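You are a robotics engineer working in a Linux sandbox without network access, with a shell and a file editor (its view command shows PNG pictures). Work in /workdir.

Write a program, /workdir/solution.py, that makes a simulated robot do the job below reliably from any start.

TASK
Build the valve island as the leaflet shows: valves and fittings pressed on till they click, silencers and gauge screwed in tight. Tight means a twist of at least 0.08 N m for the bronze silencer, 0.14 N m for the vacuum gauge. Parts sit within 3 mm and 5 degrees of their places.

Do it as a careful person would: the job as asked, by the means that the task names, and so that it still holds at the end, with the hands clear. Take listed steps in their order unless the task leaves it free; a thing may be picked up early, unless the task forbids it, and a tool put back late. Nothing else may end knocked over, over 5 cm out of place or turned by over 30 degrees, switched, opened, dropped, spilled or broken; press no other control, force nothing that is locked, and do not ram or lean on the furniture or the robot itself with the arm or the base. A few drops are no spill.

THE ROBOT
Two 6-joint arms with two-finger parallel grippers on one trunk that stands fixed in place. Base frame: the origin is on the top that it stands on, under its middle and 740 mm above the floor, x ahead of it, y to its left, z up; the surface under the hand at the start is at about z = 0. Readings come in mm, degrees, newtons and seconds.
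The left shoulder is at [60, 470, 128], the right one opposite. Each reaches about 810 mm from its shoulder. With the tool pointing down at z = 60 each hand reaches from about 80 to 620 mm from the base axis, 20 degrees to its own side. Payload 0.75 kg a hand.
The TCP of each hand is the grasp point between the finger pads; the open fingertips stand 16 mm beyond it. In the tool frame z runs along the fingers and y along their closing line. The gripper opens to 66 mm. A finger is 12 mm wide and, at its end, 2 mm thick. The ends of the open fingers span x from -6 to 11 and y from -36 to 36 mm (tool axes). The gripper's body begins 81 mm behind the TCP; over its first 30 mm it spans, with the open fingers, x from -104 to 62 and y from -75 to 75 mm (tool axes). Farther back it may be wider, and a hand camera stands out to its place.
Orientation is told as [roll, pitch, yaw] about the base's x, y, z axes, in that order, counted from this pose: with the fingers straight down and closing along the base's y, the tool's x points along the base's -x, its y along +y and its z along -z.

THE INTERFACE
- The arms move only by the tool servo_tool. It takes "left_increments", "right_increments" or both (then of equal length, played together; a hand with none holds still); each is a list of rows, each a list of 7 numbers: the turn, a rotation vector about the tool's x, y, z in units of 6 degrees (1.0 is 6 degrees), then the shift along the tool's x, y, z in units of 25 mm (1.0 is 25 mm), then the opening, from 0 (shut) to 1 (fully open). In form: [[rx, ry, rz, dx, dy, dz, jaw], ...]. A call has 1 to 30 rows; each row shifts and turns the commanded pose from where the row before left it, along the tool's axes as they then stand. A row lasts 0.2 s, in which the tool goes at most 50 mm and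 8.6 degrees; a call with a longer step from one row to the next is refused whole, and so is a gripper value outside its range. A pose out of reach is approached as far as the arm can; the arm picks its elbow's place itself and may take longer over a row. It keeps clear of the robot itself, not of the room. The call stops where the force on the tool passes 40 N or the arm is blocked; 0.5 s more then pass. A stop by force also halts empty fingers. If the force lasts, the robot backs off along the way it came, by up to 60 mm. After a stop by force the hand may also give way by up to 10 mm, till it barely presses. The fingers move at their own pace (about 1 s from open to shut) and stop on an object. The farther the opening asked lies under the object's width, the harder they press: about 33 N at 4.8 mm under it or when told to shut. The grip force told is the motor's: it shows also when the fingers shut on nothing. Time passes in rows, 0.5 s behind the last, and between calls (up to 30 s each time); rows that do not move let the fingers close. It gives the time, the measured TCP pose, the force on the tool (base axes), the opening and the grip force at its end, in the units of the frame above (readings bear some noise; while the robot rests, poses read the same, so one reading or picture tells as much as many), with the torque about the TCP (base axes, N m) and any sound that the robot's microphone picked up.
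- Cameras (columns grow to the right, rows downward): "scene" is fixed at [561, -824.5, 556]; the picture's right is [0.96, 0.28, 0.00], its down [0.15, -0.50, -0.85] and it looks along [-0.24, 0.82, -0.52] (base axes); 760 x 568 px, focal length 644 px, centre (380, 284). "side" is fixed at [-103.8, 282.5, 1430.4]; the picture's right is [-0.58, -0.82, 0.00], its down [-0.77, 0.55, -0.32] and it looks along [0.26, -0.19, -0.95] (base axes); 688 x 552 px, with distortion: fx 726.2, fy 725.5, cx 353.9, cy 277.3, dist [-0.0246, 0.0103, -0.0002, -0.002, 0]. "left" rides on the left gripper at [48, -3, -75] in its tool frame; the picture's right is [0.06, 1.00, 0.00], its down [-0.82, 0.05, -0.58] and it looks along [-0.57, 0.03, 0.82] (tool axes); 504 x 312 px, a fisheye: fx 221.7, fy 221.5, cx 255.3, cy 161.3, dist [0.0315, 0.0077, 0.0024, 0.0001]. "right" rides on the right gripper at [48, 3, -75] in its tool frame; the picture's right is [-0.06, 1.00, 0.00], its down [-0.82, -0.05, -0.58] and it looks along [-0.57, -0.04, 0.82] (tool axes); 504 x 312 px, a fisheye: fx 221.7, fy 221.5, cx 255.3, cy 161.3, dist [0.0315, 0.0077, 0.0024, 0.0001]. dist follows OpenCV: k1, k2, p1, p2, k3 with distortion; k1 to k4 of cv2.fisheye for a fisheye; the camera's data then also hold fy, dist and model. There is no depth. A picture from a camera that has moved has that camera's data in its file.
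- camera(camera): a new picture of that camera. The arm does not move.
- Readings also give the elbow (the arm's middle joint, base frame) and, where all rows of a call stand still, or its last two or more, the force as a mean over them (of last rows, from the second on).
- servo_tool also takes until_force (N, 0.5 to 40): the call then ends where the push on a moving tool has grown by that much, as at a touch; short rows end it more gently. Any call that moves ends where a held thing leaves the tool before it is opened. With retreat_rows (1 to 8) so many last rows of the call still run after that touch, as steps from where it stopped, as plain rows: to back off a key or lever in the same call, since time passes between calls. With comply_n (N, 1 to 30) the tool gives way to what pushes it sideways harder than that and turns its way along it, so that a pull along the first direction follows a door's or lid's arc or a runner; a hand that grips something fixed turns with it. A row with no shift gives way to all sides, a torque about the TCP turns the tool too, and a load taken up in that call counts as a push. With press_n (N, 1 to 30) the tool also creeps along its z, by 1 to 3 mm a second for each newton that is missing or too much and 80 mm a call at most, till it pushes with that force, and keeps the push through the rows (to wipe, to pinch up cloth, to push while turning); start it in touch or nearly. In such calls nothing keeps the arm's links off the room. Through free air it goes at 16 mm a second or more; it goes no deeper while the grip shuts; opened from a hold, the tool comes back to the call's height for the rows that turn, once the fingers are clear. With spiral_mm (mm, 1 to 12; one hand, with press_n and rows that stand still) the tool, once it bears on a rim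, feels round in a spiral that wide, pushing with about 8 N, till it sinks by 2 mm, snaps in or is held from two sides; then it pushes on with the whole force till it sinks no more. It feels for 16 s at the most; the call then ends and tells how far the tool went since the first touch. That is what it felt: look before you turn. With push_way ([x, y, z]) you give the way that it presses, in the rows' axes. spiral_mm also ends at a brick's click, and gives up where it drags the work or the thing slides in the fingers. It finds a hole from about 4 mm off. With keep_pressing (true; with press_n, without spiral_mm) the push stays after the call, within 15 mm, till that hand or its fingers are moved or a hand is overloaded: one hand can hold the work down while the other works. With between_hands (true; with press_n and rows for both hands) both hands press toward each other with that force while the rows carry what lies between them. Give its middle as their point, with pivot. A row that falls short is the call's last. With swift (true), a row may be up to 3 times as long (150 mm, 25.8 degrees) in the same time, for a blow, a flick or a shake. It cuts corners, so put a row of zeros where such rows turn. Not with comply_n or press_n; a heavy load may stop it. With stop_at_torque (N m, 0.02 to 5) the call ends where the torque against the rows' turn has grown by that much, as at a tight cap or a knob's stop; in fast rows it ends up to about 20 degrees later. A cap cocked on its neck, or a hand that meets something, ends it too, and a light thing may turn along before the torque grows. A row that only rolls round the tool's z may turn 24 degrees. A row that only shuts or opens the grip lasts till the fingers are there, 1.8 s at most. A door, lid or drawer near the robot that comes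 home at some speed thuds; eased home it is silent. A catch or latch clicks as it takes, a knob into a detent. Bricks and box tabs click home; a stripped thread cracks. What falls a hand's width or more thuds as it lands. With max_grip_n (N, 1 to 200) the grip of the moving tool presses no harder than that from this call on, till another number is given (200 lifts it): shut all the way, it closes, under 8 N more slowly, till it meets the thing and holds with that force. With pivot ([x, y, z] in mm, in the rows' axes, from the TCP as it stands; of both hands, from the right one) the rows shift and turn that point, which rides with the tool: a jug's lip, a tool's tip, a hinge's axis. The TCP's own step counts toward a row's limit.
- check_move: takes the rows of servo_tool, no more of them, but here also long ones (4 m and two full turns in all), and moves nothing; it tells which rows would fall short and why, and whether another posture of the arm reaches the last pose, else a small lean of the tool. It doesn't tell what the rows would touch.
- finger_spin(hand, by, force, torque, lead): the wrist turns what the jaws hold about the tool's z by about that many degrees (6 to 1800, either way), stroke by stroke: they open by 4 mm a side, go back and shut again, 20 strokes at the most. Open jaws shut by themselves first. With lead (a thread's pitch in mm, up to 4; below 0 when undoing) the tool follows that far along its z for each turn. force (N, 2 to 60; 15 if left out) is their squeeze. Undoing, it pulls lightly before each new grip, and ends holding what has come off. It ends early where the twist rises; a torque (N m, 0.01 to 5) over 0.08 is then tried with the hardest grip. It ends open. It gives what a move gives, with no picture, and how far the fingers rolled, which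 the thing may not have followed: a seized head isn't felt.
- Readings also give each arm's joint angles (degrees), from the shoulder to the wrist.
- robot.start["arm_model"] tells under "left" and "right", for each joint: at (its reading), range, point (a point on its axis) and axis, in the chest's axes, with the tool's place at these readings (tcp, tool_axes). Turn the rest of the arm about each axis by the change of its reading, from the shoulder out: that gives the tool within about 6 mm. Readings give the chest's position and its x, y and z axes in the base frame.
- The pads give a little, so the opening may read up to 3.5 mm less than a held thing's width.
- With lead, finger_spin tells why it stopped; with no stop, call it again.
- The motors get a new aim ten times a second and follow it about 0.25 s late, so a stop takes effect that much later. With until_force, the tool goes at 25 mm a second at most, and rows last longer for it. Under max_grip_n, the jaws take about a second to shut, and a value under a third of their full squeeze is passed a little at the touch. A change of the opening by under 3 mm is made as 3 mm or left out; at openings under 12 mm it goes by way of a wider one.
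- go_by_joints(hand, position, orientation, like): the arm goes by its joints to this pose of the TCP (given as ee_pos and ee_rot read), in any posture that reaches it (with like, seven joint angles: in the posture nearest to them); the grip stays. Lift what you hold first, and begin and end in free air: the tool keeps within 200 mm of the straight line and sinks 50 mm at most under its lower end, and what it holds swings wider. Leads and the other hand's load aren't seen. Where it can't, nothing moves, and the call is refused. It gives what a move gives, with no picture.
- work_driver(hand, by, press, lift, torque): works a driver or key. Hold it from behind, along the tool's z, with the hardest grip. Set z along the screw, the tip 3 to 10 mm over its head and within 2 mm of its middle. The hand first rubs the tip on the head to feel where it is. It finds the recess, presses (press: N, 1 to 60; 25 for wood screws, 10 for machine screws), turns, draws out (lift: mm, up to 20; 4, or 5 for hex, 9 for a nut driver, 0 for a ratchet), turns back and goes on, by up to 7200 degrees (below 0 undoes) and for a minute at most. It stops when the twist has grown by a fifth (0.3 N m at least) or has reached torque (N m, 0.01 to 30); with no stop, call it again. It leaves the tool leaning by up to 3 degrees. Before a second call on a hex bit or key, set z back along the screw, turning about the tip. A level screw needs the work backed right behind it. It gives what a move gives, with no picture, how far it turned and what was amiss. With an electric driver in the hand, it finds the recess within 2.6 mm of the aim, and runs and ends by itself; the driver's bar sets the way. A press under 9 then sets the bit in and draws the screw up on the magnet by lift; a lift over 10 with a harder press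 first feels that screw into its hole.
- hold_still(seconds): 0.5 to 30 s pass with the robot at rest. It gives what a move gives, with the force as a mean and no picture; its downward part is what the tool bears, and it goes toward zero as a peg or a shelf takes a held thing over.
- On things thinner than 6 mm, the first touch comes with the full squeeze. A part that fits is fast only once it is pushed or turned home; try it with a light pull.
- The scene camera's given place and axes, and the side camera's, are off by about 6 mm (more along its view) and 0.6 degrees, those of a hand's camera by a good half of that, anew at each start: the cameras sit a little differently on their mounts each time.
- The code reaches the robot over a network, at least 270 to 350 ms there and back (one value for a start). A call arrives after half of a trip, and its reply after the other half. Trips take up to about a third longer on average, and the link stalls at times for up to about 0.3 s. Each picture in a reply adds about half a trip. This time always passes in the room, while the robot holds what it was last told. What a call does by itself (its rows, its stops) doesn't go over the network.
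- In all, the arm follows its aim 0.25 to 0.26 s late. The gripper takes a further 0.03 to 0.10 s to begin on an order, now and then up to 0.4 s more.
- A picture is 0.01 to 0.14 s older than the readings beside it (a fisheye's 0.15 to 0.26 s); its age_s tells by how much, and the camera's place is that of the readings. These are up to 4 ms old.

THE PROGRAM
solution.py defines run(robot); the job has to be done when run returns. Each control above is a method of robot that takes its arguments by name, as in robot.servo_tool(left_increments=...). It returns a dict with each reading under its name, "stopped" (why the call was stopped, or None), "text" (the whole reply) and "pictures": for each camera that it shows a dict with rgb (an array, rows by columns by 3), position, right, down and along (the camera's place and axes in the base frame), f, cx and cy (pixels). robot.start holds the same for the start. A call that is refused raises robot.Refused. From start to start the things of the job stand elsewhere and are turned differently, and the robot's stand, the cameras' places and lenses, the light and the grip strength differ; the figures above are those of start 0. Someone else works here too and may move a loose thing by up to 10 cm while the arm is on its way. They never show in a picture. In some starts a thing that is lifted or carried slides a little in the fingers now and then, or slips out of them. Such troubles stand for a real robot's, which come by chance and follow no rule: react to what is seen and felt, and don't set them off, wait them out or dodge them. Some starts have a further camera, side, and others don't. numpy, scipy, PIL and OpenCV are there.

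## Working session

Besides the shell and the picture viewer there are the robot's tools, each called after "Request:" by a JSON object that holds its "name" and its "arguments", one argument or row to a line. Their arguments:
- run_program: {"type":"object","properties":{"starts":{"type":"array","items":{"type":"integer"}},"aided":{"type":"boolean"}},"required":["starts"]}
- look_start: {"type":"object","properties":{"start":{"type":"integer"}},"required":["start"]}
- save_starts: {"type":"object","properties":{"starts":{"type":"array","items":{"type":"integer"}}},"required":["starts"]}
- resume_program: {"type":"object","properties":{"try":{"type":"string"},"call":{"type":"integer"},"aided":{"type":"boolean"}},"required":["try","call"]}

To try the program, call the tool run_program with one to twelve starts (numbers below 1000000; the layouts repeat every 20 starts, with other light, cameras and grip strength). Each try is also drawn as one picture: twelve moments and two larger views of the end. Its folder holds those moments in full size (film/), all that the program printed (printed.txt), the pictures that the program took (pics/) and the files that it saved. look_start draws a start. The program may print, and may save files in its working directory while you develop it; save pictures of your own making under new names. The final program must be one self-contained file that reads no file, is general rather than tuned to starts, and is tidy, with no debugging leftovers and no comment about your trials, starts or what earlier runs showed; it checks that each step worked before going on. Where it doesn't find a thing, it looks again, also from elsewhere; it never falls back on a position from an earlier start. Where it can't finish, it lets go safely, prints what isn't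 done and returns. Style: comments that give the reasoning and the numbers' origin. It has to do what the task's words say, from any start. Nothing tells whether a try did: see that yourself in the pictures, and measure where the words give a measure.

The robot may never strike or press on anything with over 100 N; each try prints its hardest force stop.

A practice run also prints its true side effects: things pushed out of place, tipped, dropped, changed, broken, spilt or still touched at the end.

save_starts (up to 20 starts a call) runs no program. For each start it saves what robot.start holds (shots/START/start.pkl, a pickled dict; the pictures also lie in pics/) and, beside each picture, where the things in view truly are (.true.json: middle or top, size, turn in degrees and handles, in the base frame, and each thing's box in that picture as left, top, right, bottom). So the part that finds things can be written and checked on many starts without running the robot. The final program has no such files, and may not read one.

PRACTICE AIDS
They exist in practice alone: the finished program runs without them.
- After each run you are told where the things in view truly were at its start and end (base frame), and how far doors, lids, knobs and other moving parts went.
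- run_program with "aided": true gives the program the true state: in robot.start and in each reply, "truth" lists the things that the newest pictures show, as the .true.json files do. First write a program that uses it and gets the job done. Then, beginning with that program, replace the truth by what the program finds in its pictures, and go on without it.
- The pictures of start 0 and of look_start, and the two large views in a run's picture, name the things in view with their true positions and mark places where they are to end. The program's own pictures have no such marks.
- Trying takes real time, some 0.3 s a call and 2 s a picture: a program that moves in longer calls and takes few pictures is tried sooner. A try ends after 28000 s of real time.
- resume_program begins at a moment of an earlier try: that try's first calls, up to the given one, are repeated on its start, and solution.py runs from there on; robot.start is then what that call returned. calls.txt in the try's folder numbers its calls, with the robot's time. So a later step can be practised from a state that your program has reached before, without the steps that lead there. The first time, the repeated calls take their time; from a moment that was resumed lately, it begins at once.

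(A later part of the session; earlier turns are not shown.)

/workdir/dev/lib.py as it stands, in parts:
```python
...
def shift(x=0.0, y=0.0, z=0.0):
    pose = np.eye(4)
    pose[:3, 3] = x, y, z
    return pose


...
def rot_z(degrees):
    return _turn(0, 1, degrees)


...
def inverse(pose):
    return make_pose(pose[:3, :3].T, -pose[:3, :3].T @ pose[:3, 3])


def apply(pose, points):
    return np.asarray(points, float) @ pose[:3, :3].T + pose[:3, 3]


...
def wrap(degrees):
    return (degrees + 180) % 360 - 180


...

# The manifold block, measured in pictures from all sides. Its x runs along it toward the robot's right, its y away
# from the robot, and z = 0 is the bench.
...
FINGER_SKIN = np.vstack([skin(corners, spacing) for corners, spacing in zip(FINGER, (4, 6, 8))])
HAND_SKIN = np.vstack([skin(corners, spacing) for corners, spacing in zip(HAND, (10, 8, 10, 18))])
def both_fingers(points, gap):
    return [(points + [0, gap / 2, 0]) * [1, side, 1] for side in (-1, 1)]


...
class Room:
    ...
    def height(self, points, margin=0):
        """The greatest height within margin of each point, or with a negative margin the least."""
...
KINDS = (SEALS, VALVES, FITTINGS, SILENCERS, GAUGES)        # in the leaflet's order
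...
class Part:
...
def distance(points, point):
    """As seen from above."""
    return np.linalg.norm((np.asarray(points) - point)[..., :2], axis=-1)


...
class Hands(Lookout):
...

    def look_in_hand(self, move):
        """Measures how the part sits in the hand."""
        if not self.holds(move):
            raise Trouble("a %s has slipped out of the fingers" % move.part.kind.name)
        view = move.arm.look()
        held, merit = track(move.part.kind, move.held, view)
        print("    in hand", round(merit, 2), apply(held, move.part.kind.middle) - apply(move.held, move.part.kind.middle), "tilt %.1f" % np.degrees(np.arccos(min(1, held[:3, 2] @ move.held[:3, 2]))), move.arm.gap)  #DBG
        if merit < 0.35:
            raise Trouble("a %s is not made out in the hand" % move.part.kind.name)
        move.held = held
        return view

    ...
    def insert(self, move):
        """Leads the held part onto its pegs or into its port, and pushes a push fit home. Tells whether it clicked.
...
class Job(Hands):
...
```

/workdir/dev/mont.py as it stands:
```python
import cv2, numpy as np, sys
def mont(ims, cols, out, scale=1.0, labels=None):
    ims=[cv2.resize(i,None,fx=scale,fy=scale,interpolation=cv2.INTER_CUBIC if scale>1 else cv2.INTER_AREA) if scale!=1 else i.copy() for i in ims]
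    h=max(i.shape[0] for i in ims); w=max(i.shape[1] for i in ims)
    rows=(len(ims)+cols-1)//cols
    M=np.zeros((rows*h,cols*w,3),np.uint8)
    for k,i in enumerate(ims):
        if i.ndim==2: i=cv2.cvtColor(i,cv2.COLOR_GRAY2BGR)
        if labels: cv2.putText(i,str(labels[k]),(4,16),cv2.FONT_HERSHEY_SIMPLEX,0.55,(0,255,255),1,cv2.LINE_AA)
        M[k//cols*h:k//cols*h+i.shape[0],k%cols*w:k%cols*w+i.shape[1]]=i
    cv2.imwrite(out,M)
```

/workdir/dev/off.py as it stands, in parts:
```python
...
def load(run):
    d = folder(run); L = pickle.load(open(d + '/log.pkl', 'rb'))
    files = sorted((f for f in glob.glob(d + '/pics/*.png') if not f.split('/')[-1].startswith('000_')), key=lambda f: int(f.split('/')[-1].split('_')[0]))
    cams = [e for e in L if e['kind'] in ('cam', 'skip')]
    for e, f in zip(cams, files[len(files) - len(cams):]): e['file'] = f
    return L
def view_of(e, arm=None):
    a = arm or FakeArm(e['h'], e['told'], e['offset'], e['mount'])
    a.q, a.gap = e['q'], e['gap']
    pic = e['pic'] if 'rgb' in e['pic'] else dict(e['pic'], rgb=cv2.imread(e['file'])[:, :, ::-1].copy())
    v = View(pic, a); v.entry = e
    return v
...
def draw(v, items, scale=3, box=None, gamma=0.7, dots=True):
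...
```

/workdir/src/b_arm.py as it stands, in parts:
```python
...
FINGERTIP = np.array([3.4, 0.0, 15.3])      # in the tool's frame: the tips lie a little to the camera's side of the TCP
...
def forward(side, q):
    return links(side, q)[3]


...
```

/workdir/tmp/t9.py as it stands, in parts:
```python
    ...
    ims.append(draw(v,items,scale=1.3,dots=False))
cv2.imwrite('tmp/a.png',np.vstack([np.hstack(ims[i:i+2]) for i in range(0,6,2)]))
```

```bash
cd /workdir; grep -l stop_at_torque dev/*.py; for d in runs/020_*; do echo "== $d"; grep -E "SCREW|stroke|tighten" $d/printed.txt | sed -E 's/set\(\)//g; s/ +/ /g' | awk '/SCREW/{printf "\n%s %s %s: ", $3,$4,$5} /stroke/{printf "S(%s %s) ", $2,$3} /tighten/{printf "%s ", $2}'; echo; done
```

```text
== runs/020_start0

silencer left 320: S(18.6 0.02) S(18.6 0.02) S(18.6 0.01) S(18.6 0.15) 0.23 
silencer left 320: S(18.6 0.05) S(18.6 -0.02) S(18.4 0.0) S(18.6 0.08) 0.16 0.17 0.15 0.19 
gauge right 320: S(40.8 0.03) S(41.0 0.02) S(41.3 0.03) S(41.3 0.14) 0.66 
== runs/020_start21

silencer left 320: S(18.7 -0.01) S(18.5 -0.0) S(18.5 0.03) S(18.7 0.05) 0.17 0.14 0.18 
silencer left 320: S(18.4 0.0) S(18.4 0.06) S(18.4 0.03) S(18.5 0.15) 0.28 
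gauge right 320: S(40.9 0.01) S(40.9 0.04) S(40.9 0.06) S(41.6 0.31) 0.52 
== runs/020_start22

silencer left 320: S(18.6 0.0) S(18.3 0.05) S(18.3 0.04) S(18.6 0.11) 0.18 
silencer left 320: S(18.6 0.07) S(18.3 0.04) S(18.3 0.01) S(18.6 0.14) 0.20 
gauge right 320: S(40.9 0.06) 0.10 0.05 0.06 S(41.2 0.03) S(41.2 0.02) S(41.2 0.35) 0.75 
== runs/020_start23

silencer left 320: S(18.4 0.02) S(18.4 -0.0) S(18.4 0.02) S(18.8 0.05) 0.20 
silencer left 320: S(18.4 0.04) S(18.4 0.02) S(18.4 0.01) S(18.8 0.06) 0.14 0.20 
gauge right 320: S(40.8 0.01) S(40.9 0.04) S(41.2 0.01) S(41.5 0.28) 0.65 
== runs/020_start25

silencer left 320: S(18.7 0.03) S(18.4 -0.01) S(18.7 0.02) S(18.7 0.12) 0.19 
silencer left 320: S(18.4 -0.01) S(18.4 0.0) S(18.4 0.0) S(18.7 0.13) 0.24 
gauge right 320: S(41.1 0.03) S(40.8 0.04) S(40.8 0.06) S(41.5 0.14) 0.58 
== runs/020_start26

silencer left 320: S(18.6 0.0) S(18.6 0.04) S(18.6 0.04) S(18.7 0.11) 0.16 0.22 
silencer left 320: S(18.5 -0.01) S(18.5 0.04) S(18.5 0.03) S(18.7 0.1) 0.11 0.13 0.19 
gauge right 320: S(41.2 0.06) S(41.2 0.07) 0.08 0.08 0.07 0.02 S(41.2 0.05) 
== runs/020_start32

silencer left 320: S(18.4 0.0) S(18.6 0.03) S(18.6 0.04) S(18.8 0.13) 0.28 
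silencer left 320: S(18.6 0.0) S(18.5 0.02) S(18.4 -0.0) S(18.5 0.09) 0.17 0.12 0.19 
gauge right 320: S(41.0 0.04) S(41.3 0.01) S(41.3 0.03) S(41.0 0.17) 0.51 
== runs/020_start33

silencer left 320: S(18.5 0.01) S(18.5 0.03) S(18.5 -0.01) S(18.8 0.13) 0.27 
silencer left 320: S(18.5 0.0) S(18.5 0.04) S(18.5 -0.01) S(18.5 0.15) 0.25 
gauge right 320: S(41.0 0.01) S(40.8 0.05) S(41.0 0.02) S(41.5 0.2) 0.58 
== runs/020_start34

silencer left 320: S(18.5 0.02) S(18.5 0.06) 0.06 0.03 0.04 S(18.4 0.02) S(18.7 0.09) 0.17 0.16 0.18 0.18 0.23 
silencer left 320: S(18.4 -0.01) S(18.4 0.02) S(18.4 -0.01) S(18.5 0.14) 0.26 
gauge right 320: S(41.2 0.02) S(41.2 0.06) S(40.9 0.03) S(41.2 0.09) 0.41 
== runs/020_start37

silencer left 320: S(18.6 0.01) S(18.4 0.0) S(18.6 -0.02) S(18.6 0.09) 0.24 
silencer left 320: S(18.6 0.04) 0.07 0.09 0.08 0.10 0.10 0.07 0.09 0.06 0.05 S(18.4 -0.02) S(18.4 -0.01) S(18.6 0.13) 0.26 
gauge right 320: S(41.3 0.02) S(41.3 0.05) S(41.0 0.02) S(41.6 0.11) 0.65 
== runs/020_start4

silencer left 320: S(18.5 -0.01) S(18.5 0.04) S(18.5 0.0) S(18.5 0.15) 0.23 
silencer left 320: S(18.5 0.01) S(18.5 0.0) S(18.5 0.05) S(17.1 0.1) 0.14 0.14 0.23 
gauge right 320: S(40.9 0.04) S(40.9 0.03) S(40.9 0.02) S(41.6 0.25) 0.71 
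== runs/020_start9

silencer left 320: S(18.3 0.06) S(18.7 0.01) S(18.7 0.03) S(18.7 0.07) 0.16 0.21 
silencer left 320: S(18.3 0.01) S(18.3 -0.02) S(18.3 0.01) S(18.7 0.17) 0.22 
gauge right 320: S(41.0 -0.01) S(41.0 0.03) S(41.3 0.05) S(40.6 0.17) -0.03 0.02 0.02 
gauge right 320: S(27.3 inf) 0.02 0.01 -0.02 
gauge right 320: S(19.5 inf) -1.00 -1.00 -1.03 
```

```bash
cd /workdir; show(){ grep -n "" runs/020_start$1/printed.txt | grep -B$3 -A$4 -m1 "$2" | sed -E 's/set\(\)//g; s/ +/ /g' | cut -c1-170; echo ------; }; show 26 "fingers met" 10 36; show 34 "fingers met" 9 14; show 21 "can't come near" 10 12
```

```text
130: block 0.99 [-0.1 0.01 0.13 -0. 0.04 -0.01]
131: on seat bronze silencer 1 0.9 [ -0.45 -0.45 -0.17 -0.57 1.47 -12.44]
132: [call 275 pic 44]
133: examine bronze silencer 0.91 [ 343.13 -469.08 10.85] 2.9
134: near tote 0.44 [-1.24 -0.12 0.89]
135: near right tray 0.8 [ 0.68 -0.76 -0.16]
136:MOVE bronze silencer 1 right bench cost 24.2 46 52 leans [30. 0.] t 538.4
137: hover 0.88 0.5
138: funnel [-0.2 -0.46 -0.2 ] [ 0.18 -0.03 0.09]
139: down [-5.53 3.04 10.78] [-2.9 4.5 29.1]
140:Trouble: the fingers met something beside a bronze silencer.
141: [call 316 pic 57]
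142: examine bronze silencer 0.97 [ 344.84 -469.23 11.63] 1.8
143: near tote 0.32 [-1.2 -0.47 0.96]
144: near right tray 0.77 [-0.15 -0.21 0.4 ]
145:MOVE bronze silencer 1 right bench cost 20.6 46 55 leans [30. 0.] t 625.5
146: hover 0.84 1.1
147: funnel [-0.94 -0.25 0.01] [0.01 0.19 0.25]
148: down [-4.9 1.69 11.95] [-2.8 6. 28.2]
149:Trouble: the fingers met something beside a bronze silencer.
150: [call 351 pic 68]
151: examine bronze silencer 1.01 [ 346.96 -469.33 11.44] 0.6
152: near tote 0.57 [-0.9 0.24 0.81]
153: near right tray 0.8 [-0.08 -0.67 -0.92]
154:MOVE bronze silencer 1 right bench cost 22.1 46 58 leans [30. 0.] t 686.0
155: hover 0.88 0.7
156: funnel [-0.18 -0. 0.25] [ 0.39 -0.12 -0.02]
157: down [-0.18 -0.15 0.5 ] [0.5 0.8 2. ]
158: shut 45.4 46 [-0.68 -0.46 0.22]
159: in hand 0.94 [ 0.34 -0.18 0.39] tilt 0.8 45.4
160: in hand 0.98 [-0.29 -0.03 -0.09] tilt 0.7 45.4
161: set 1.5763260116839604 [-1.1 1.3 11.5]
162: [call 373 pic 72]
163: examine bronze silencer 0.88 [242.76 14.95 10.5 ] 5.9
164:MOVE bronze silencer 1 left seat cost 10.4 19 31 leans [42. 50.] t 648.9
165: hover 0.92 1.1
166: funnel [ 1.2 0.63 -1.86] [-0.03 0.61 -0.05]
167: down [ 1.18 -0.83 0.67] [ 0.6 -0.1 0.7]
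168: shut 18.7 19 [ 0.83 -1.23 0.39]
169: in hand 0.75 [-0.64 -0.05 0.2 ] tilt 3.6 18.7
170: in hand 0.83 [0.11 0.11 0.33] tilt 0.3 18.7
171: block 0.82 [ 0.16 0.15 0.39 -0.09 -0.09 -0.02]
172: funnel [ 0.1 0.92 -0.52] [-0.08 -0.27 -0.05]
173: lower [0.11 0.07 4.76] [0.7 1.2 1. ] 
174: lower [-0.26 -0.05 3.79] [-1.5 -1. 5.3] 
175: lower [-0.23 -0. 3.8 ] [-4. 4. 10.9] 
176: block 0.95 [-0.15 0.2 -0.02 0. -0.03 -0. ]
------
118: on seat bronze silencer 1 0.81 [ -1.05 0.23 0.21 -0.36 1.76 -13.3 ]
119: [call 235 pic 36]
120: examine bronze silencer 1.05 [ 485.23 -420.55 10.39] 1.2
121: near tote 0.55 [ 0.07 -0.04 -0.54]
122: near right tray 0.94 [-0.56 -0.32 -1.07]
123:MOVE bronze silencer 1 right bench cost 25.9 46 52 leans [30. 15.] t 468.7
124: hover 1.03 0.3
125: funnel [ 0.04 -0.07 -0.04] [-0.05 -0.57 0.32]
126: down [-1.69 2.92 13.2 ] [ 4. 3.4 15.2]
127:Trouble: the fingers met something beside a bronze silencer.
128: [call 278 pic 50]
129: examine bronze silencer 1.02 [ 485.67 -420.83 10.51] 0.6
130: near tote 0.55 [ 0.5 -0.06 -0.57]
131: near right tray 0.83 [ 0.1 0.34 -0.75]
132:MOVE bronze silencer 1 right bench cost 20.0 46 58 leans [30. 0.] t 539.4
133: hover 1.02 0.4
134: funnel [ 0.42 -0.18 0.01] [-0.09 0.16 -0.13]
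135: down [-1.05 -0.06 -0.44] [0. 0.6 1.3]
136: shut 44.8 46 [-1.2 -0.02 -0.79]
137: in hand 0.95 [ 1.34 0.23 -1.03] tilt 0.6 44.8
138: in hand 0.91 [-0.18 -0.02 0.59] tilt 0.2 44.8
139: set 1.9529661604916733 [-1.9 -1.1 11.3]
140: [call 304 pic 56]
141: examine bronze silencer 1.05 [224.24 14.89 10.86] 5.2
------
23: near tote 0.56 [-0.06 -0.1 0.71]
24: near right tray 0.8 [ 0.22 -0.11 1.42]
25:MOVE solenoid valve 0 right seat cost 11.1 56.0 66.0 leans [27. 50.] t 87.4
26: hover 1.15 0.9
27: funnel [-0.49 -0.46 -0.07] [ 0.18 -0.12 0.21]
28: down [-0.06 -1.1 0.16] [0.3 1.5 1. ]
29: shut 55.4 56.0 [-0.59 -1.53 -0.54]
30: in hand 1.12 [0.18 0.08 0.4 ] tilt 0.4 55.4
31: in hand 0.62 [0.71 0.41 2.46] tilt 2.5 55.3
32: block 0.65 [ 0.15 0.36 0.05 -0.09 -0.04 0.02]
33:Trouble: the arm can't come near.
34: in hand 0.62 [1.29 0.32 0.98] tilt 4.5 55.3
35: set 2.259858112653909 [-0.2 -3.6 3.8]
36: follow block 0.71 [ 0.35 -0.41 0.08 0.19 0.2 0.19]
37: [call 86 pic 22]
38: route (14, 18, 20, 20) 0 0 1
39: examine solenoid valve 0.87 [242.02 1.96 26.49] 3.9
40:MOVE solenoid valve 0 left seat cost 5.0 56.0 66.0 leans [0. 0.] t 186.3
41: hover 0.9 0.3
42: funnel [ 0.8 -0.81 -0.66] [-0.11 -0.28 -0.02]
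43: down [-1.34 0.98 3.64] [ 0. -1.7 1.2]
44: down [-0.94 -0.61 0.49] [-1.4 5.2 0.8]
45: shut 55.3 56.0 [-0.2 -1.91 0.41]
------
```

```bash
cd /workdir; show(){ grep -n "" runs/020_start$1/printed.txt | grep -B$3 -A$4 -m1 "$2" | sed -E 's/set\(\)//g; s/ +/ /g' | cut -c1-170; echo ------; }; show 21 "not made out" 14 22; show 23 "STOP" 14 16; show 22 "not where" 5 8;  show 9 "not where" 5 8
```

```text
171: block 0.82 [-1.53 0.1 -0.11 0.01 0.03 -0.02]
172: on seat bronze silencer 1 0.84 [-0.15 -0.24 0.15 -0.48 1.95 14.85]
173: [call 398 pic 66]
174: examine vacuum gauge 0.75 [ 438.62 -302.38 31. ] 50.4
175: near right tray 0.68 [-1.16 0.2 2.04]
176:MOVE vacuum gauge 0 right bench cost 21.5 42 54 leans [50. 40.] t 795.8
177: hover 0.9 1.7
178: funnel [-0.63 -0.17 0.47] [-0.14 0.2 0.21]
179: down [-0.08 -0.45 -0.55] [1.3 0.6 1.9]
180: shut 40.1 42 [-0.41 -0.4 -0.94]
181: in hand 0.91 [-0.44 -0.1 1.02] tilt 1.8 40.1
182: route (14, 18, 4, 20) 20 40 0
183: track wide 0.22 0.54 19.2
184: in hand 0.22 [ 1.26 0.23 -1.78] tilt 2.3 40.1
185:Trouble: a vacuum gauge is not made out in the hand.
186: route (14, 18, 4, 20) 0 0 0
187: track wide 0.32 0.6 11.6
188: in hand 0.32 [ 1.18 -0.08 -1.61] tilt 2.2 40.1
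189:Trouble: a vacuum gauge is not made out in the hand.
190:Trouble: a vacuum gauge is still in the hand.
191: track wide 0.32 0.65 9.1
192: in hand 0.65 [4.31 0.37 3.06] tilt 12.7 40.1
193: set 3.32117369340337 [-2.2 1.7 12.5]
194: follow block 0.79 [ 0.68 0.21 0.02 0.63 -0.42 -0.17]
195: [call 455 pic 83]
196: examine vacuum gauge 0.78 [247.6 -7.14 20.22] 0.8
197:MOVE vacuum gauge 0 right seat cost 10.3 42 54 leans [41. 50.] t 898.9
198: hover 0.82 1.5
199: funnel [-0.45 -0.38 0.01] [ 0.03 0.45 -0.18]
200: down [ 2.88 -2.56 1.11] [-0.2 -4.8 8.3]
201: shut 40.7 42 [ 2.79 -2.84 0.27]
202: in hand 0.74 [ 1.02 -0.04 0.47] tilt 2.5 40.7
203: in hand 0.93 [0.23 0.31 0.01] tilt 1.3 40.5
204: block 0.79 [ 0.45 0.67 0.77 0.12 -0.04 -0.02]
205: funnel [-0.33 0.59 0.21] [ 0.1 -0.64 0.1 ]
206: lower [-0.43 0.37 8.02] [1.1 1.9 2.5] 
207: lower [-0.32 0.76 5.71] [2. 1.6 3.7] 
------
10: in hand 1.27 [-0.55 -0.15 -0.47] tilt 1.8 55.6
11: in hand 1.27 [-0.14 -0.12 0.42] tilt 0.3 55.6
12: set 4.8155339335185445 [-0.5 -0.2 1. ]
13: [call 27 pic 6]
14: examine valve seal 1.15 [218.36 0.49 2.93] 6.2
15:MOVE valve seal 0 right seat cost 6.0 24 36 leans [5. 0.] t 6.9
16: hover 1.59 3.0
17: funnel [ 0.35 -0.29 0.69] [ 0.03 -0.2 -0.08]
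18: down [0.6 0.76 1.19] [0.8 1.1 0.1]
19: shut 23.6 24 [0.59 0.28 0.49]
20: in hand 1.4 [-0.2 0.28 -0.16] tilt 0.5 23.6
21: in hand 1.41 [-0.05 0.01 0.22] tilt 0.4 23.6
22: block 0.78 [ 0.22 0.51 -0.27 0.04 -0.03 0.04]
23: funnel [0.14 1.05 1.06] [-0.28 0.14 -0.08]
24: STOP ['clock: 105.6', 'stopped in row 2 (right hand): the held thing left the tool; the commanded pose is now the measured one'] [0.7 0.6 1. ]
25:Trouble: the arm was stopped.
26: follow block 0.8 [ 0.26 -0.06 -0.05 -0.18 0.28 0.07]
27: spotted valve seal [390.32 -71.9 36.42] 1.46
28: [call 76 pic 20]
29: examine valve seal 1.3 [390. -71.87 36.72] 1.0
30:MOVE valve seal 0 right seat cost 6.0 24 36 leans [0. 0.] t 148.6
31: hover 1.41 0.5
32: funnel [ 0.23 0.02 -0.19] [-0.19 0.06 -0.06]
33: down [-0.28 0.06 0.05] [0.1 0.6 1.9]
34: shut 23.7 24 [-0.14 -0.77 -0.41]
35: in hand 1.43 [-0.16 0.23 0.09] tilt 0.5 23.6
36: in hand 1.45 [-0.05 0.04 0.14] tilt 0.2 23.6
37: block 0.8 [ 0.45 0.09 -0.06 0.05 -0.02 0.03]
38: funnel [ 0.57 -0.38 -1.75] [-0.29 0.18 0.06]
39: lower [-0.06 0.11 10.84] [1. 1.2 1.8] 
40: lower [-0.25 0.46 7.15] [1. 1.4 1.1] 
------
109: tighten 0.18 
110: block 0.83 [-0.36 -0.25 0.09 -0. 0.02 0.06]
111: on seat bronze silencer 1 0.83 [-0.58 -0.33 0.04 0.5 1.74 35.52]
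112: [call 224 pic 34]
113: examine bronze silencer 0.0 [ 225.95 -433.74 9.81] 0.0
114:Trouble: a bronze silencer is not where it was.
115: [call 248 pic 44]
116: examine bronze silencer 0.96 [ 224.73 -432.96 10.1 ] 0.9
117: near right tray 0.72 [-0.28 2.45 0.27]
118:MOVE bronze silencer 1 right bench cost 28.4 19 31 leans [ 9. 10.] t 468.2
119: hover 1.08 0.8
120: funnel [ 0.45 0.07 -0.16] [0.15 0.19 0.33]
121: down [-1.19 -0.02 0.78] [ 0.7 -0.6 1.6]
122: shut 18.6 19 [-1.29 -0.06 -0.01]
------
79: push 22 [0.52 0.11 0.22] [ 2.7 0.1 16.1] {'snap'}
80: block 0.68 [-0.72 -0.39 -0.2 0.02 -0.06 0.04]
81: on seat push-in fitting 1 0.75 [-0.09 -0.22 0.04 0.25 0.27 -1.77]
82: [call 150 pic 27]
83: examine bronze silencer -0.19 [ 476.93 -199.2 6.39] 36.9
84:Trouble: a bronze silencer is not where it was.
85: gone bronze silencer [ 474.28 -203.26 -9.49] 0.04
86: spotted bronze silencer [ 556.39 -239.93 7.94] 1.06
87: [call 178 pic 39]
88: examine bronze silencer 1.03 [ 556.39 -240.1 8.29] 0.8
89:MOVE bronze silencer 0 right bench cost 17.1 19 31 leans [1. 0.] t 359.5
90: hover 1.06 1.0
91: funnel [-0.14 -0.99 -1.03] [-0.1 0.13 0.1 ]
92: down [-0.34 1.88 3.51] [-0.4 0.6 -0.2]
------
```

```bash
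cd /workdir; ls runs/020_start22 runs/020_start22/film | head -40; head -c 600 runs/020_start22/calls.txt; python - <<'E'
import sys; sys.path.insert(0,'dev')
from off import *
L=load('020_start22'); c=[e for e in L if e['kind']=='cam']
for e in c[::-1]:
    t=[t for t in e['truth'] if 'valve' in t['name'] and 'solen' in t['name'] and t['centre'][2]>50]
    if t: print(t[0]); break
E
```

```text
runs/020_start22:
calls.txt
film
film.png
log.pkl
pics
printed.txt
solution.py

runs/020_start22/film:
00_0s.png
01_38s.png
02_69s.png
03_108s.png
04_135s.png
05_197s.png
06_250s.png
07_347s.png
08_430s.png
09_598s.png
10_704s.png
11_789s.png
1 0.9 s go_by_joints
2 1.9 s go_by_joints
3 7.0 s servo_tool
4 9.2 s servo_tool
5 9.6 s camera
6 12.2 s servo_tool
7 12.4 s camera
8 14.4 s servo_tool
9 14.7 s camera
10 20.9 s servo_tool
11 21.2 s camera
12 22.6 s go_by_joints
13 24.4 s servo_tool
14 25.6 s servo_tool
15 26.8 s servo_tool
16 27.8 s servo_tool
17 28.8 s servo_tool
18 30.2 s servo_tool
19 32.2 s servo_tool
20 34.4 s servo_tool
21 34.7 s camera
22 38.2 s servo_tool
23 38.5 s camera
24 39.9 s go_by_joints
25 41.7 s servo_tool
26 42.7 s servo_tool
27 43.7 s servo_tool
28 44.9 s servo_tool
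29 46.1 s servo_tool
30 47.4 s servo_tool
{'name': 'solenoid valve', 'centre': [365.0, 58.0, 67.0], 'size': [22.0, 56.0, 54.0], 'yaw': -79.0, 'tilt': 3, 'foot_top_z': [38.0, 95.0]}
```

```bash
cd /workdir; sed -n '/^def refine/,$p' src/f_find.py; sed -n '/^def fit_edges/,/^def find_mount/p' src/d_view.py | head -90
```

```text
def refine(kind, pose, views, spread, about, blockers=()):
    """A part's pose near a guess, by its edges, and that pose's merit. Above 0.7 it is sure, under 0.5 wrong.

    The merit is the share of edges found, with half of the colour match added.
    """
    pose, share, _ = max((fit_edges(views, kind.shape, pose @ rot_z(spin), spread, (5, 4, 3, 2, 1.5), rot_z(-spin) @ about,
                                    blockers) for spin in kind.spins), key=lambda fit: fit[1])
    return pose, share + 0.5 * float(colour_match(kind, pose[None], views)[0])


def locate(kind, poses, views, spread, about, blockers=()):
    """As refine, from many guesses. The best climb to where the colours fit, and the edges decide among them."""
    poses = poses[np.argsort(-colour_match(kind, poses, views))[:14]]
    for stage in range(8):
        tried = jostle(np.repeat(poses, 24, 0), np.minimum(spread, [3.5] * 3 + [17] * 3) * 0.75 ** stage, about)
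        tried = tried.reshape(-1, 24, 4, 4)
        tried[:, 0] = poses
        scores = colour_match(kind, tried.reshape(-1, 4, 4), views).reshape(-1, 24)
        poses = tried[np.arange(len(poses)), scores.argmax(1)][np.argsort(-scores.max(1))[:13 - stage]]
    fits = []
    for pose in poses:
        if all(kind.apart(pose, other) > 3 for other, _ in fits):
            fits.append(refine(kind, pose, views, np.minimum(spread, [3] * 3 + [9] * 3), about, blockers))
    return max(fits, key=lambda fit: fit[1])


def search(kind, near, views, floor, blockers=()):
    """As locate, for a part that may be turned any way and whose heart is near a point, over a floor of some height."""
    spread = [3 + 0.25 * kind.blur] * 3 + [120] * 3
    poses = jostle(np.tile(shift(*near) @ inverse(kind.heart), (2400, 1, 1)), spread, kind.heart)
    # Half of the tries lie as the part would on a level floor.
    rests = np.array([shift(*near[:2], floor) @ rot_z(yaw) @ rest for rest in kind.lies for yaw in range(0, 360, 6)])
    rests[:, :2, 3] -= (rests @ kind.heart)[:, :2, 3] - near[:2]
    poses[::2] = jostle(rests[np.arange(1200) % len(rests)], spread[:3] + [5, 5, 5], kind.heart)
    return locate(kind, poses, views, spread, kind.heart, blockers)


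def track(kind, held, view):
    """The pose of a part in the hand, in the tool's frame, and its merit.

    From where it was, the part can slide and swivel between the fingers, and a round one may be turned any way about
    its axis. It can hardly move across the fingers.
    """
    about, spread = inverse(held) @ shift(*FINGERTIP), np.array([1.5, 0.4, 1.5, 1.5, 5, 1.5])
    if kind.is_round and abs(held[1, 2]) < 0.5:
        about, spread[5] = shift(z=about[2, 3]) @ rot_z(heading(held[1, :2]) - 90), 12
    guess = view.tool @ held
    pose, merit = refine(kind, guess, [view], spread, about)
    if merit < 0.6:
        wide = spread * [3, 1, 3, 1, 3, 1]
        other, other_merit = locate(kind, jostle(np.tile(guess, (1000, 1, 1)), wide, about), [view], wide, about)
        print("      track wide", round(merit, 2), round(other_merit, 2), round(kind.apart(pose, other), 1))  #DBG
        if other_merit > max(merit + 0.15, 0.6):
            pose, merit = other, other_merit
    return inverse(view.tool) @ pose, merit
def fit_edges(views, shape, pose, spread, reaches=(6, 4, 3, 2, 1.5), about=np.eye(4), blockers=(), prior=None):
    """Moves a shape till its edges lie on those of the pictures.

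    spread is how far the pose may stray from prior (or from where it starts), along and round the axes of about,
    which is a pose in the shape's frame. Returns the pose, the share of the edge points that were found within a
    pixel, and the pose's covariance.
    """
    back = inverse(about)
    pose, prior = pose @ about, (pose if prior is None else prior) @ about
    stiffness = np.diag(2 / np.array(spread, float) ** 2)
    for reach in reaches:
        found = []
        for view in views:
            shown, pixels, normals = view.outline(shape, pose @ back, blockers)
            if len(shown) >= 8:
                offset, weight = view.find_edges(pixels, normals, reach, shape.speckled[shown])
                found.append((view, apply(back, shape.points[shown]), normals, (pixels * normals).sum(1) + offset, weight))
        if not found:
            return pose @ back, 0.0, np.eye(6) * 1e4

        def misses(pose):
            return np.concatenate([goal - (view.project(apply(pose, points)) * normals).sum(1)
                                   for view, points, normals, goal, _ in found])

        weight = np.concatenate([entry[4] for entry in found])
        miss = misses(pose)
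        slopes = np.stack([(miss - misses(pose @ nudge)) / 0.01 for nudge in NUDGES], 1)
        for _ in range(3):
            trust = weight / (1 + (miss / (0.25 * reach + 0.1)) ** 2)
            pose = pose @ from_vector(np.linalg.solve(
                slopes.T @ (slopes * trust[:, None]) + stiffness,
                slopes.T @ (trust * miss) - stiffness @ to_vector(inverse(prior) @ pose)))
            miss = misses(pose)
    # Edges are found to 0.3 px, but neighbouring points err alike, so each counts as if it erred by a whole pixel.
    return (pose @ back, float((weight * (np.abs(miss) < 1)).mean()),
            np.linalg.inv(slopes.T @ (slopes * trust[:, None]) + 1e-4 * np.eye(6)))


NUDGES = [from_vector(0.01 * row) for row in np.eye(6)]


def best_views(views, shape, pose, count=8):
    """The pictures that show most of a shape's edges, and from nearest."""
    def worth(view):
        points = apply(pose, shape.points[view.outline(shape, pose)[0]])
        return (1 / ((points - view.camera[:3, 3]) ** 2).sum(1)).sum()

    return sorted(views, key=worth, reverse=True)[:count]


def edge_maps(view):
    """For eight directions, how strongly a picture changes that way near each pixel."""
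    slope_x, slope_y = (cv2.Sobel(view.image, -1, *order) / 8 for order in ((1, 0), (0, 1)))
    level = np.sqrt(view.image.mean(2) + 20) / 10
    maps = np.stack([cv2.GaussianBlur(np.minimum(np.linalg.norm(slope_x * np.cos(a) + slope_y * np.sin(a), axis=2) / level, 8)
                                      * view.free, (0, 0), 2.2) for a in np.arange(8) * np.pi / 8])
    return maps - 0.6 * maps.mean(0)        # clutter has edges every way, and so scores little


def sweep(views, shape, pose, spans, spread, blockers=()):
    """Finds a big thing that stands on the bench, within spans (x, y and turn) of pose. Returns what fit_edges does.

    All places are tried in steps of 5 mm and 2 degrees, and the five where most edges show are fitted.
    """
    xs, ys, turns = (np.arange(-span, span + 0.1, step) for span, step in zip(spans, (5, 5, 2)))
    places = np.stack(np.meshgrid(xs, ys, 0, indexing="ij"), -1).reshape(-1, 3)
    scores = np.zeros((len(turns), len(places)))
    for view in views:
        maps, to_camera = edge_maps(view), inverse(view.camera)
        moves = np.float32(places @ to_camera[:3, :3].T)[:, None]
        for row, turn in zip(scores, turns):
            local = to_camera @ turned(pose, turn)
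            shown = shape.seen_from(inverse(local)[:3, 3])
            shown = shown[::len(shown) // 150 + 1]
            points = apply(local, shape.points[shown])
            along = view.pixels(points + shape.tangents[shown] @ local[:3, :3].T) - view.pixels(points)
            way = np.round(np.arctan2(along[:, 0], -along[:, 1]) / np.pi * 8).astype(int) % 8
            pixels = (view.pixels(np.float32(points) + moves) + 0.5).astype(int)
            row += maps[way, pixels[..., 1].clip(0, maps.shape[1] - 1), pixels[..., 0].clip(0, maps.shape[2] - 1)].sum(1)
    scores = scores.reshape(len(turns), len(xs), len(ys))
    peaks = np.argwhere(scores == maximum_filter(scores, 3))
    return max((fit_edges(views, shape, shift(xs[i], ys[j]) @ turned(pose, turns[k]), spread, (7, 6, 5, 4, 3, 2, 2, 1.5),
                          blockers=blockers) for k, i, j in peaks[np.argsort(-scores[tuple(peaks.T)])[:5]]),
               key=lambda fit: fit[1])


def find_mount(views):
```

```bash
cd /workdir; cat > tmp/check.py <<'E'
"""Seat errors of all parts on the block, from the last truth that shows each (aided runs)."""
import sys; sys.path.insert(0,'dev')
from off import *
def check(d):
    L=pickle.load(open(d+'/log.pkl','rb')); c=[e for e in L if e['kind']=='cam' and e['truth']]
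    found={}
    for e in c:
        b=[t for t in e['truth'] if t['name']=='manifold block']
        if not b: continue
        B=shift(*b[0]['centre'][:2])@rot_z(b[0]['yaw'])
        for t in e['truth']:
            for k in KINDS:
                if k.name==t['name']:
                    p=apply(inverse(B),t['centre'])
                    for n,s in enumerate(k.seats):
                        if distance(p,s[:3,3])<9 and t['foot_top_z'][0]<46: found[KINDS.index(k),n]=(p-s[:3,3],t.get('tilt',0),wrap(2*(t['yaw']-b[0]['yaw']))/2,t['centre'][2])
    out=[]
    for (k,n),(p,tilt,yaw,z) in sorted(found.items()):
        dz=z-(37,66,41,50,48)[k]; yaw=yaw*(k<2)
        if np.linalg.norm(p[:2])>1.9 or dz or tilt>1 or abs(yaw)>2: out.append('%s%d(xy %.1f dz %d tilt %d yaw %d)'%('svfSG'[k],n,np.linalg.norm(p[:2]),dz,tilt,yaw))
    print(d.split('/')[-1],len(found),' '.join(out))
for d in sorted(glob.glob('runs/%s_*'%sys.argv[1])): check(d)
E
python tmp/check.py 020; python tmp/check.py 017; for s in 22 4; do grep -A22 -m1 "MOVE solenoid valve 0 .* seat" runs/020_start$s/printed.txt | sed -E 's/set\(\)//g; s/ +/ /g' | cut -c1-150; done
```

```text
020_start0 6 v0(xy 1.6 dz 0 tilt 5 yaw 0)
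020_start21 6 
020_start22 6 v0(xy 1.0 dz 1 tilt 3 yaw 0)
020_start23 6 v0(xy 1.5 dz 0 tilt 3 yaw 0)
020_start25 6 v0(xy 1.4 dz 0 tilt 4 yaw 0)
020_start26 6 
020_start32 6 v0(xy 0.7 dz 0 tilt 2 yaw 0)
020_start33 6 
020_start34 6 
020_start37 6 v0(xy 1.2 dz 0 tilt 5 yaw 0)
020_start4 6 v0(xy 2.2 dz 0 tilt 5 yaw 0)
020_start9 6 
017_start0 15 v1(xy 1.2 dz 1 tilt 1 yaw -1)
017_start4 15 
017_start9 7 v1(xy 1.4 dz 1 tilt 3 yaw 0) v2(xy 6.6 dz 6 tilt 14 yaw -2)
MOVE solenoid valve 0 right seat cost 9.8 56.0 66.0 leans [40. 50.] t 82.0
 hover 1.21 0.9
 funnel [ 0.05 0.01 -1.02] [-0.04 -0.09 0.13]
 down [ 0.09 -0.74 1.21] [0.8 1. 0.8]
 down [ 0.32 -0.21 -1.15] [-1.2 -2.7 0.9]
 shut 55.5 56.0 [ 1.36 0.59 -1.25]
 in hand 1.14 [-0.07 -0.02 -0.25] tilt 0.5 55.5
 in hand 1.07 [-0.07 -0.03 0.03] tilt 0.6 55.5
 block 0.68 [ 1.36 0.58 -0.03 -0.08 -0.13 0.01]
 funnel [ 0.08 -0.9 -0.75] [0.08 0.4 0.1 ]
 lower [-0.19 -0.4 9.63] [ 0.6 -1.1 2. ] 
 lower [-0.04 0.11 8.87] [-1.1 -2. 3.8] 
 lower [0.02 0.22 8.69] [-1.6 -5.2 7.8] 
 push 10 [0.09 0.11 8.11] [3. 3.9 9.4] 
 push 15 [0.06 0.01 7.99] [ 4. 5.3 12.3] 
 push 19 [ 0.1 -0.06 5.96] [ 6.2 11.4 12.7] 
 push 22 [ 0.2 -0.18 4.9 ] [ 5. 8.6 16.4] 
 push 25 [ 0.17 -0.31 4.54] [ 8.2 12.4 18.6] 
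 push 28 [ 0.45 -0.64 3.75] [ 7.7 11. 21.1] 
 heard snap in ['bear', 'push', 'insert'] 129.7
 push 31 [ 0.34 -0.81 0.15] [ 6.2 11.8 23.5] {'snap'}
 block 0.72 [ 1.26 -0.06 -0.11 0.02 -0.06 -0.04]
 on seat solenoid valve 1 1.04 [-1.08 0.14 0.39 -0.97 1.09 -0.83]
MOVE solenoid valve 0 right seat cost 14.9 56.0 66.0 leans [40. 50.] t 90.9
 hover 0.9 1.9
 funnel [ 0.09 0.21 -0.18] [ 0. 0.09 -0.05]
 down [0.01 0.46 0.78] [-0.1 0.5 1. ]
 shut 55.3 56.0 [-0.56 0.46 -0.23]
 in hand 0.96 [-0.4 0.17 0.74] tilt 0.6 55.3
 in hand 0.93 [-0.17 -0.13 0.69] tilt 0.3 55.3
 block 0.72 [ 0.01 -0.45 -0.06 0.03 0.06 0.11]
 funnel [-0.35 -0.54 -0.36] [ 0.07 -0.77 0.36]
 lower [ 0.3 -0.07 9.57] [1.3 0.1 2.1] 
 lower [0.25 0.4 8.51] [ 1.3 -1.3 3. ] 
 lower [0.39 1.1 7.63] [-1.1 -4.2 9.2] 
 push 10 [0.22 0.02 6.15] [5.1 7.4 5.1] 
 push 15 [ 0.22 -0.21 5.31] [ 5.2 7.7 10. ] 
 push 19 [ 0.22 -0.34 4.37] [ 7.4 8.3 12.9] 
 push 22 [-0.02 -0.64 3.51] [ 6.7 8.3 16.8] 
 push 25 [ 0.22 -1.41 2.47] [ 6.1 5.5 19.6] 
 push 28 [-0.14 -2.41 -0.16] [ 5.8 5.2 25. ] 
 push 31 [-0.26 -2.42 -0.34] [ 2.9 3.3 25.2] 
 push 34 [-0.09 -2.44 -0.91] [ 7.8 8.4 27.8] 
 in hand 0.71 [ 1.47 0.03 -3.23] tilt 5.2 55.3
 block 0.69 [ 0.26 -0.11 -0.27 0. 0.03 0.11]
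 no click [ 2.25 0.3 2.84 0.28 5.32 -0.56]
```

```bash
cd /workdir; cat > tmp/hit.py <<'E'
import sys; sys.path.insert(0,'dev')
from off import *
K={k.name:k for k in KINDS}
def job_at(e):
    j=Job.__new__(Job); j.parts=[Part(K[n],p) for n,p,s in e['parts']]; j.block=e['block']; j.furniture=e['furniture']; j.walls=[]; j.leaflet=[]; j.unseen=0.0; return j
if __name__=='__main__':
  for run in ('020_start26','020_start34'):
    L=load(run); last=None
    for i,e in enumerate(L):
        if e['kind']=='cam': last=e
        if e['kind']=='call' and e['tag'][1:3]==['nudge','pick'] and e['reply'][e['h']+'_contact_force'][2]>12:
            tool=forward(e['h'],e['q']+e['offset']); j=job_at(last); gap=e['reply'][e['h']+'_finger_gap']
            p=min(j.parts,key=lambda p:distance(p.middle,tool[:3,3]))
            print(run,e['call'],'tool',tool[:3,3],'axes x',tool[:3,0],'z',tool[:3,2],'torque',e['reply'][e['h']+'_torque'],'force',e['reply'][e['h']+'_contact_force'],last['file'])
            print(' tips in part',apply(inverse(p.pose)@tool,[FINGERTIP+[0,gap/2,0],FINGERTIP-[0,gap/2,0]]).round(1).tolist(), 'tips',apply(tool,[FINGERTIP+[0,gap/2,0],FINGERTIP-[0,gap/2,0]]).round(1).tolist())
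            room=j.room(without=p)
            for name,pts in (('hand',HAND_SKIN),('fingers',np.vstack(both_fingers(FINGER_SKIN,gap)))):
                for m in (0,4,8):
                    w=apply(tool,pts); h=w[:,2]-room.height(w,m); k=h.argmin(); print('  ',name,m,h[k].round(1),pts[k].round(),w[k].round())
E
python tmp/hit.py
```

```text
020_start26 295 tool [ 334.83 -458.32   29.64] axes x [ 0.24 -0.84  0.49] z [ 0.16 -0.46 -0.87] torque [-0.05, -0.67, 0.05] force [-2.9, 4.5, 29.1] /workdir/runs/020_start26/pics/329_right.png
 tips in part [[-1.2, 6.5, -15.4], [-1.4, 8.1, 35.7]] tips [[313.5, -475.5, 17.4], [362.5, -461.0, 18.4]]
   hand 0 42.0 [-107.  -14.  -98.] [ 307. -319.   63.]
   hand 4 39.1 [-105.   -2.  -94.] [ 297. -326.   61.]
   hand 8 39.0 [-105.    6.  -94.] [ 289. -328.   60.]
   fingers 0 14.1 [ -5. -32.   6.] [ 365. -448.   22.]
   fingers 4 9.0 [ -2. -28.  14.] [ 364. -455.   17.]
   fingers 8 -70.5 [ 8. 28. 15.] [ 313. -480.   20.]
020_start26 332 tool [ 338.53 -465.4    34.31] axes x [-0.19  0.85 -0.5 ] z [ 0.12 -0.48 -0.87] torque [0.17, -0.62, 0.19] force [-2.8, 6.0, 28.2] /workdir/runs/020_start26/pics/369_right.png
 tips in part [[-3.5, 7.1, 36.9], [-3.5, 6.8, -17.3]] tips [[366.1, -463.8, 19.6], [313.3, -476.0, 19.1]]
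   hand 0 50.9 [-99. -22. -95.] [ 325. -508.  166.]
   hand 4 45.0 [ 54. -12. -68.] [ 308. -390.   67.]
   hand 8 45.0 [ 54. -12. -68.] [ 308. -390.   67.]
   fingers 0 16.3 [  9. -29.  16.] [ 310. -472.   16.]
   fingers 4 14.1 [10. 32.  9.] [ 369. -454.   22.]
   fingers 8 -69.5 [  0. -29.  16.] [ 312. -479.   20.]
020_start34 255 tool [ 482.87 -409.23   31.96] axes x [ 0.05 -0.88  0.48] z [ 0.05 -0.48 -0.88] torque [-0.06, -0.28, 0.0] force [4.0, 3.4, 15.2] /workdir/runs/020_start34/pics/289_right.png
 tips in part [[-3.4, 8.6, -12.5], [-4.0, 9.7, 39.7]] tips [[457.8, -421.4, 19.6], [509.9, -417.7, 20.8]]
   hand 0 32.6 [-33.  73. -78.] [ 404. -348.   83.]
   hand 4 32.5 [-33.  73. -78.] [ 404. -348.   83.]
   hand 8 32.4 [-33.  73. -78.] [ 404. -348.   83.]
   fingers 0 16.9 [-2. 28. 16.] [ 456. -417.   17.]
   fingers 4 16.9 [-2. 28. 16.] [ 456. -417.   17.]
   fingers 8 -68.4 [ 8. 28. 15.] [ 456. -426.   22.]
```

```bash
cd /workdir; cat > tmp/v.py <<'E'
import sys; sys.path.insert(0,'dev')
from off import *
K={k.name:k for k in KINDS}
L=load('020_start21'); ims=[]
c=[e for e in L if e['kind']=='cam' and e['held'] and 'look_in_hand' in e['tag']]
sel=[e for e in c if 'gauge' in e['held'][0]][:4]+[e for e in c if 'solen' in e['held'][0]][:4]
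for e in sel:
    v=view_of(e); k=K[e['held'][0]]
    t=[t for t in e['truth'] if t['name']==k.name]; t=min(t,key=lambda t:np.linalg.norm(np.subtract(t['centre'],v.tool[:3,3])))
    print(e['call'],k.name,t['centre'],t.get('tilt'),apply(v.tool@e['held'][1],k.middle).round(1), np.degrees(np.arccos((v.tool@e['held'][1])[2,2])).round(1))
    ims.append(draw(v,[(k.shape,v.tool@e['held'][1])],2,190))
cv2.imwrite('tmp/a.png',np.vstack([np.hstack(ims[:4]),np.hstack(ims[4:8])]))
E
python tmp/v.py
```

```text
420 vacuum gauge [437.0, -302.0, 54.0] 180 [ 438.5 -301.3   56.3] 179.2
422 vacuum gauge [245.0, -16.0, 40.0] 89 [244.6 -11.   39. ] 90.3
427 vacuum gauge [245.0, -15.0, 41.0] 89 [245.1 -10.   40.3] 90.4
432 vacuum gauge [246.0, -18.0, 39.0] 88 [246.1 -12.5  38.4] 90.1
57 solenoid valve [232.0, -346.0, 115.0] 75 [ 233.  -345.3  116.5] 75.6
59 solenoid valve [437.0, 141.0, 86.0] 3 [438.8 138.3  91.4] 0.3
65 solenoid valve [235.0, -2.0, 40.0] 8 [240.2  -2.4  43.9] 0.3
105 solenoid valve [240.0, 1.0, 50.0] 0 [241.9  -0.   48.8] 0.8
```

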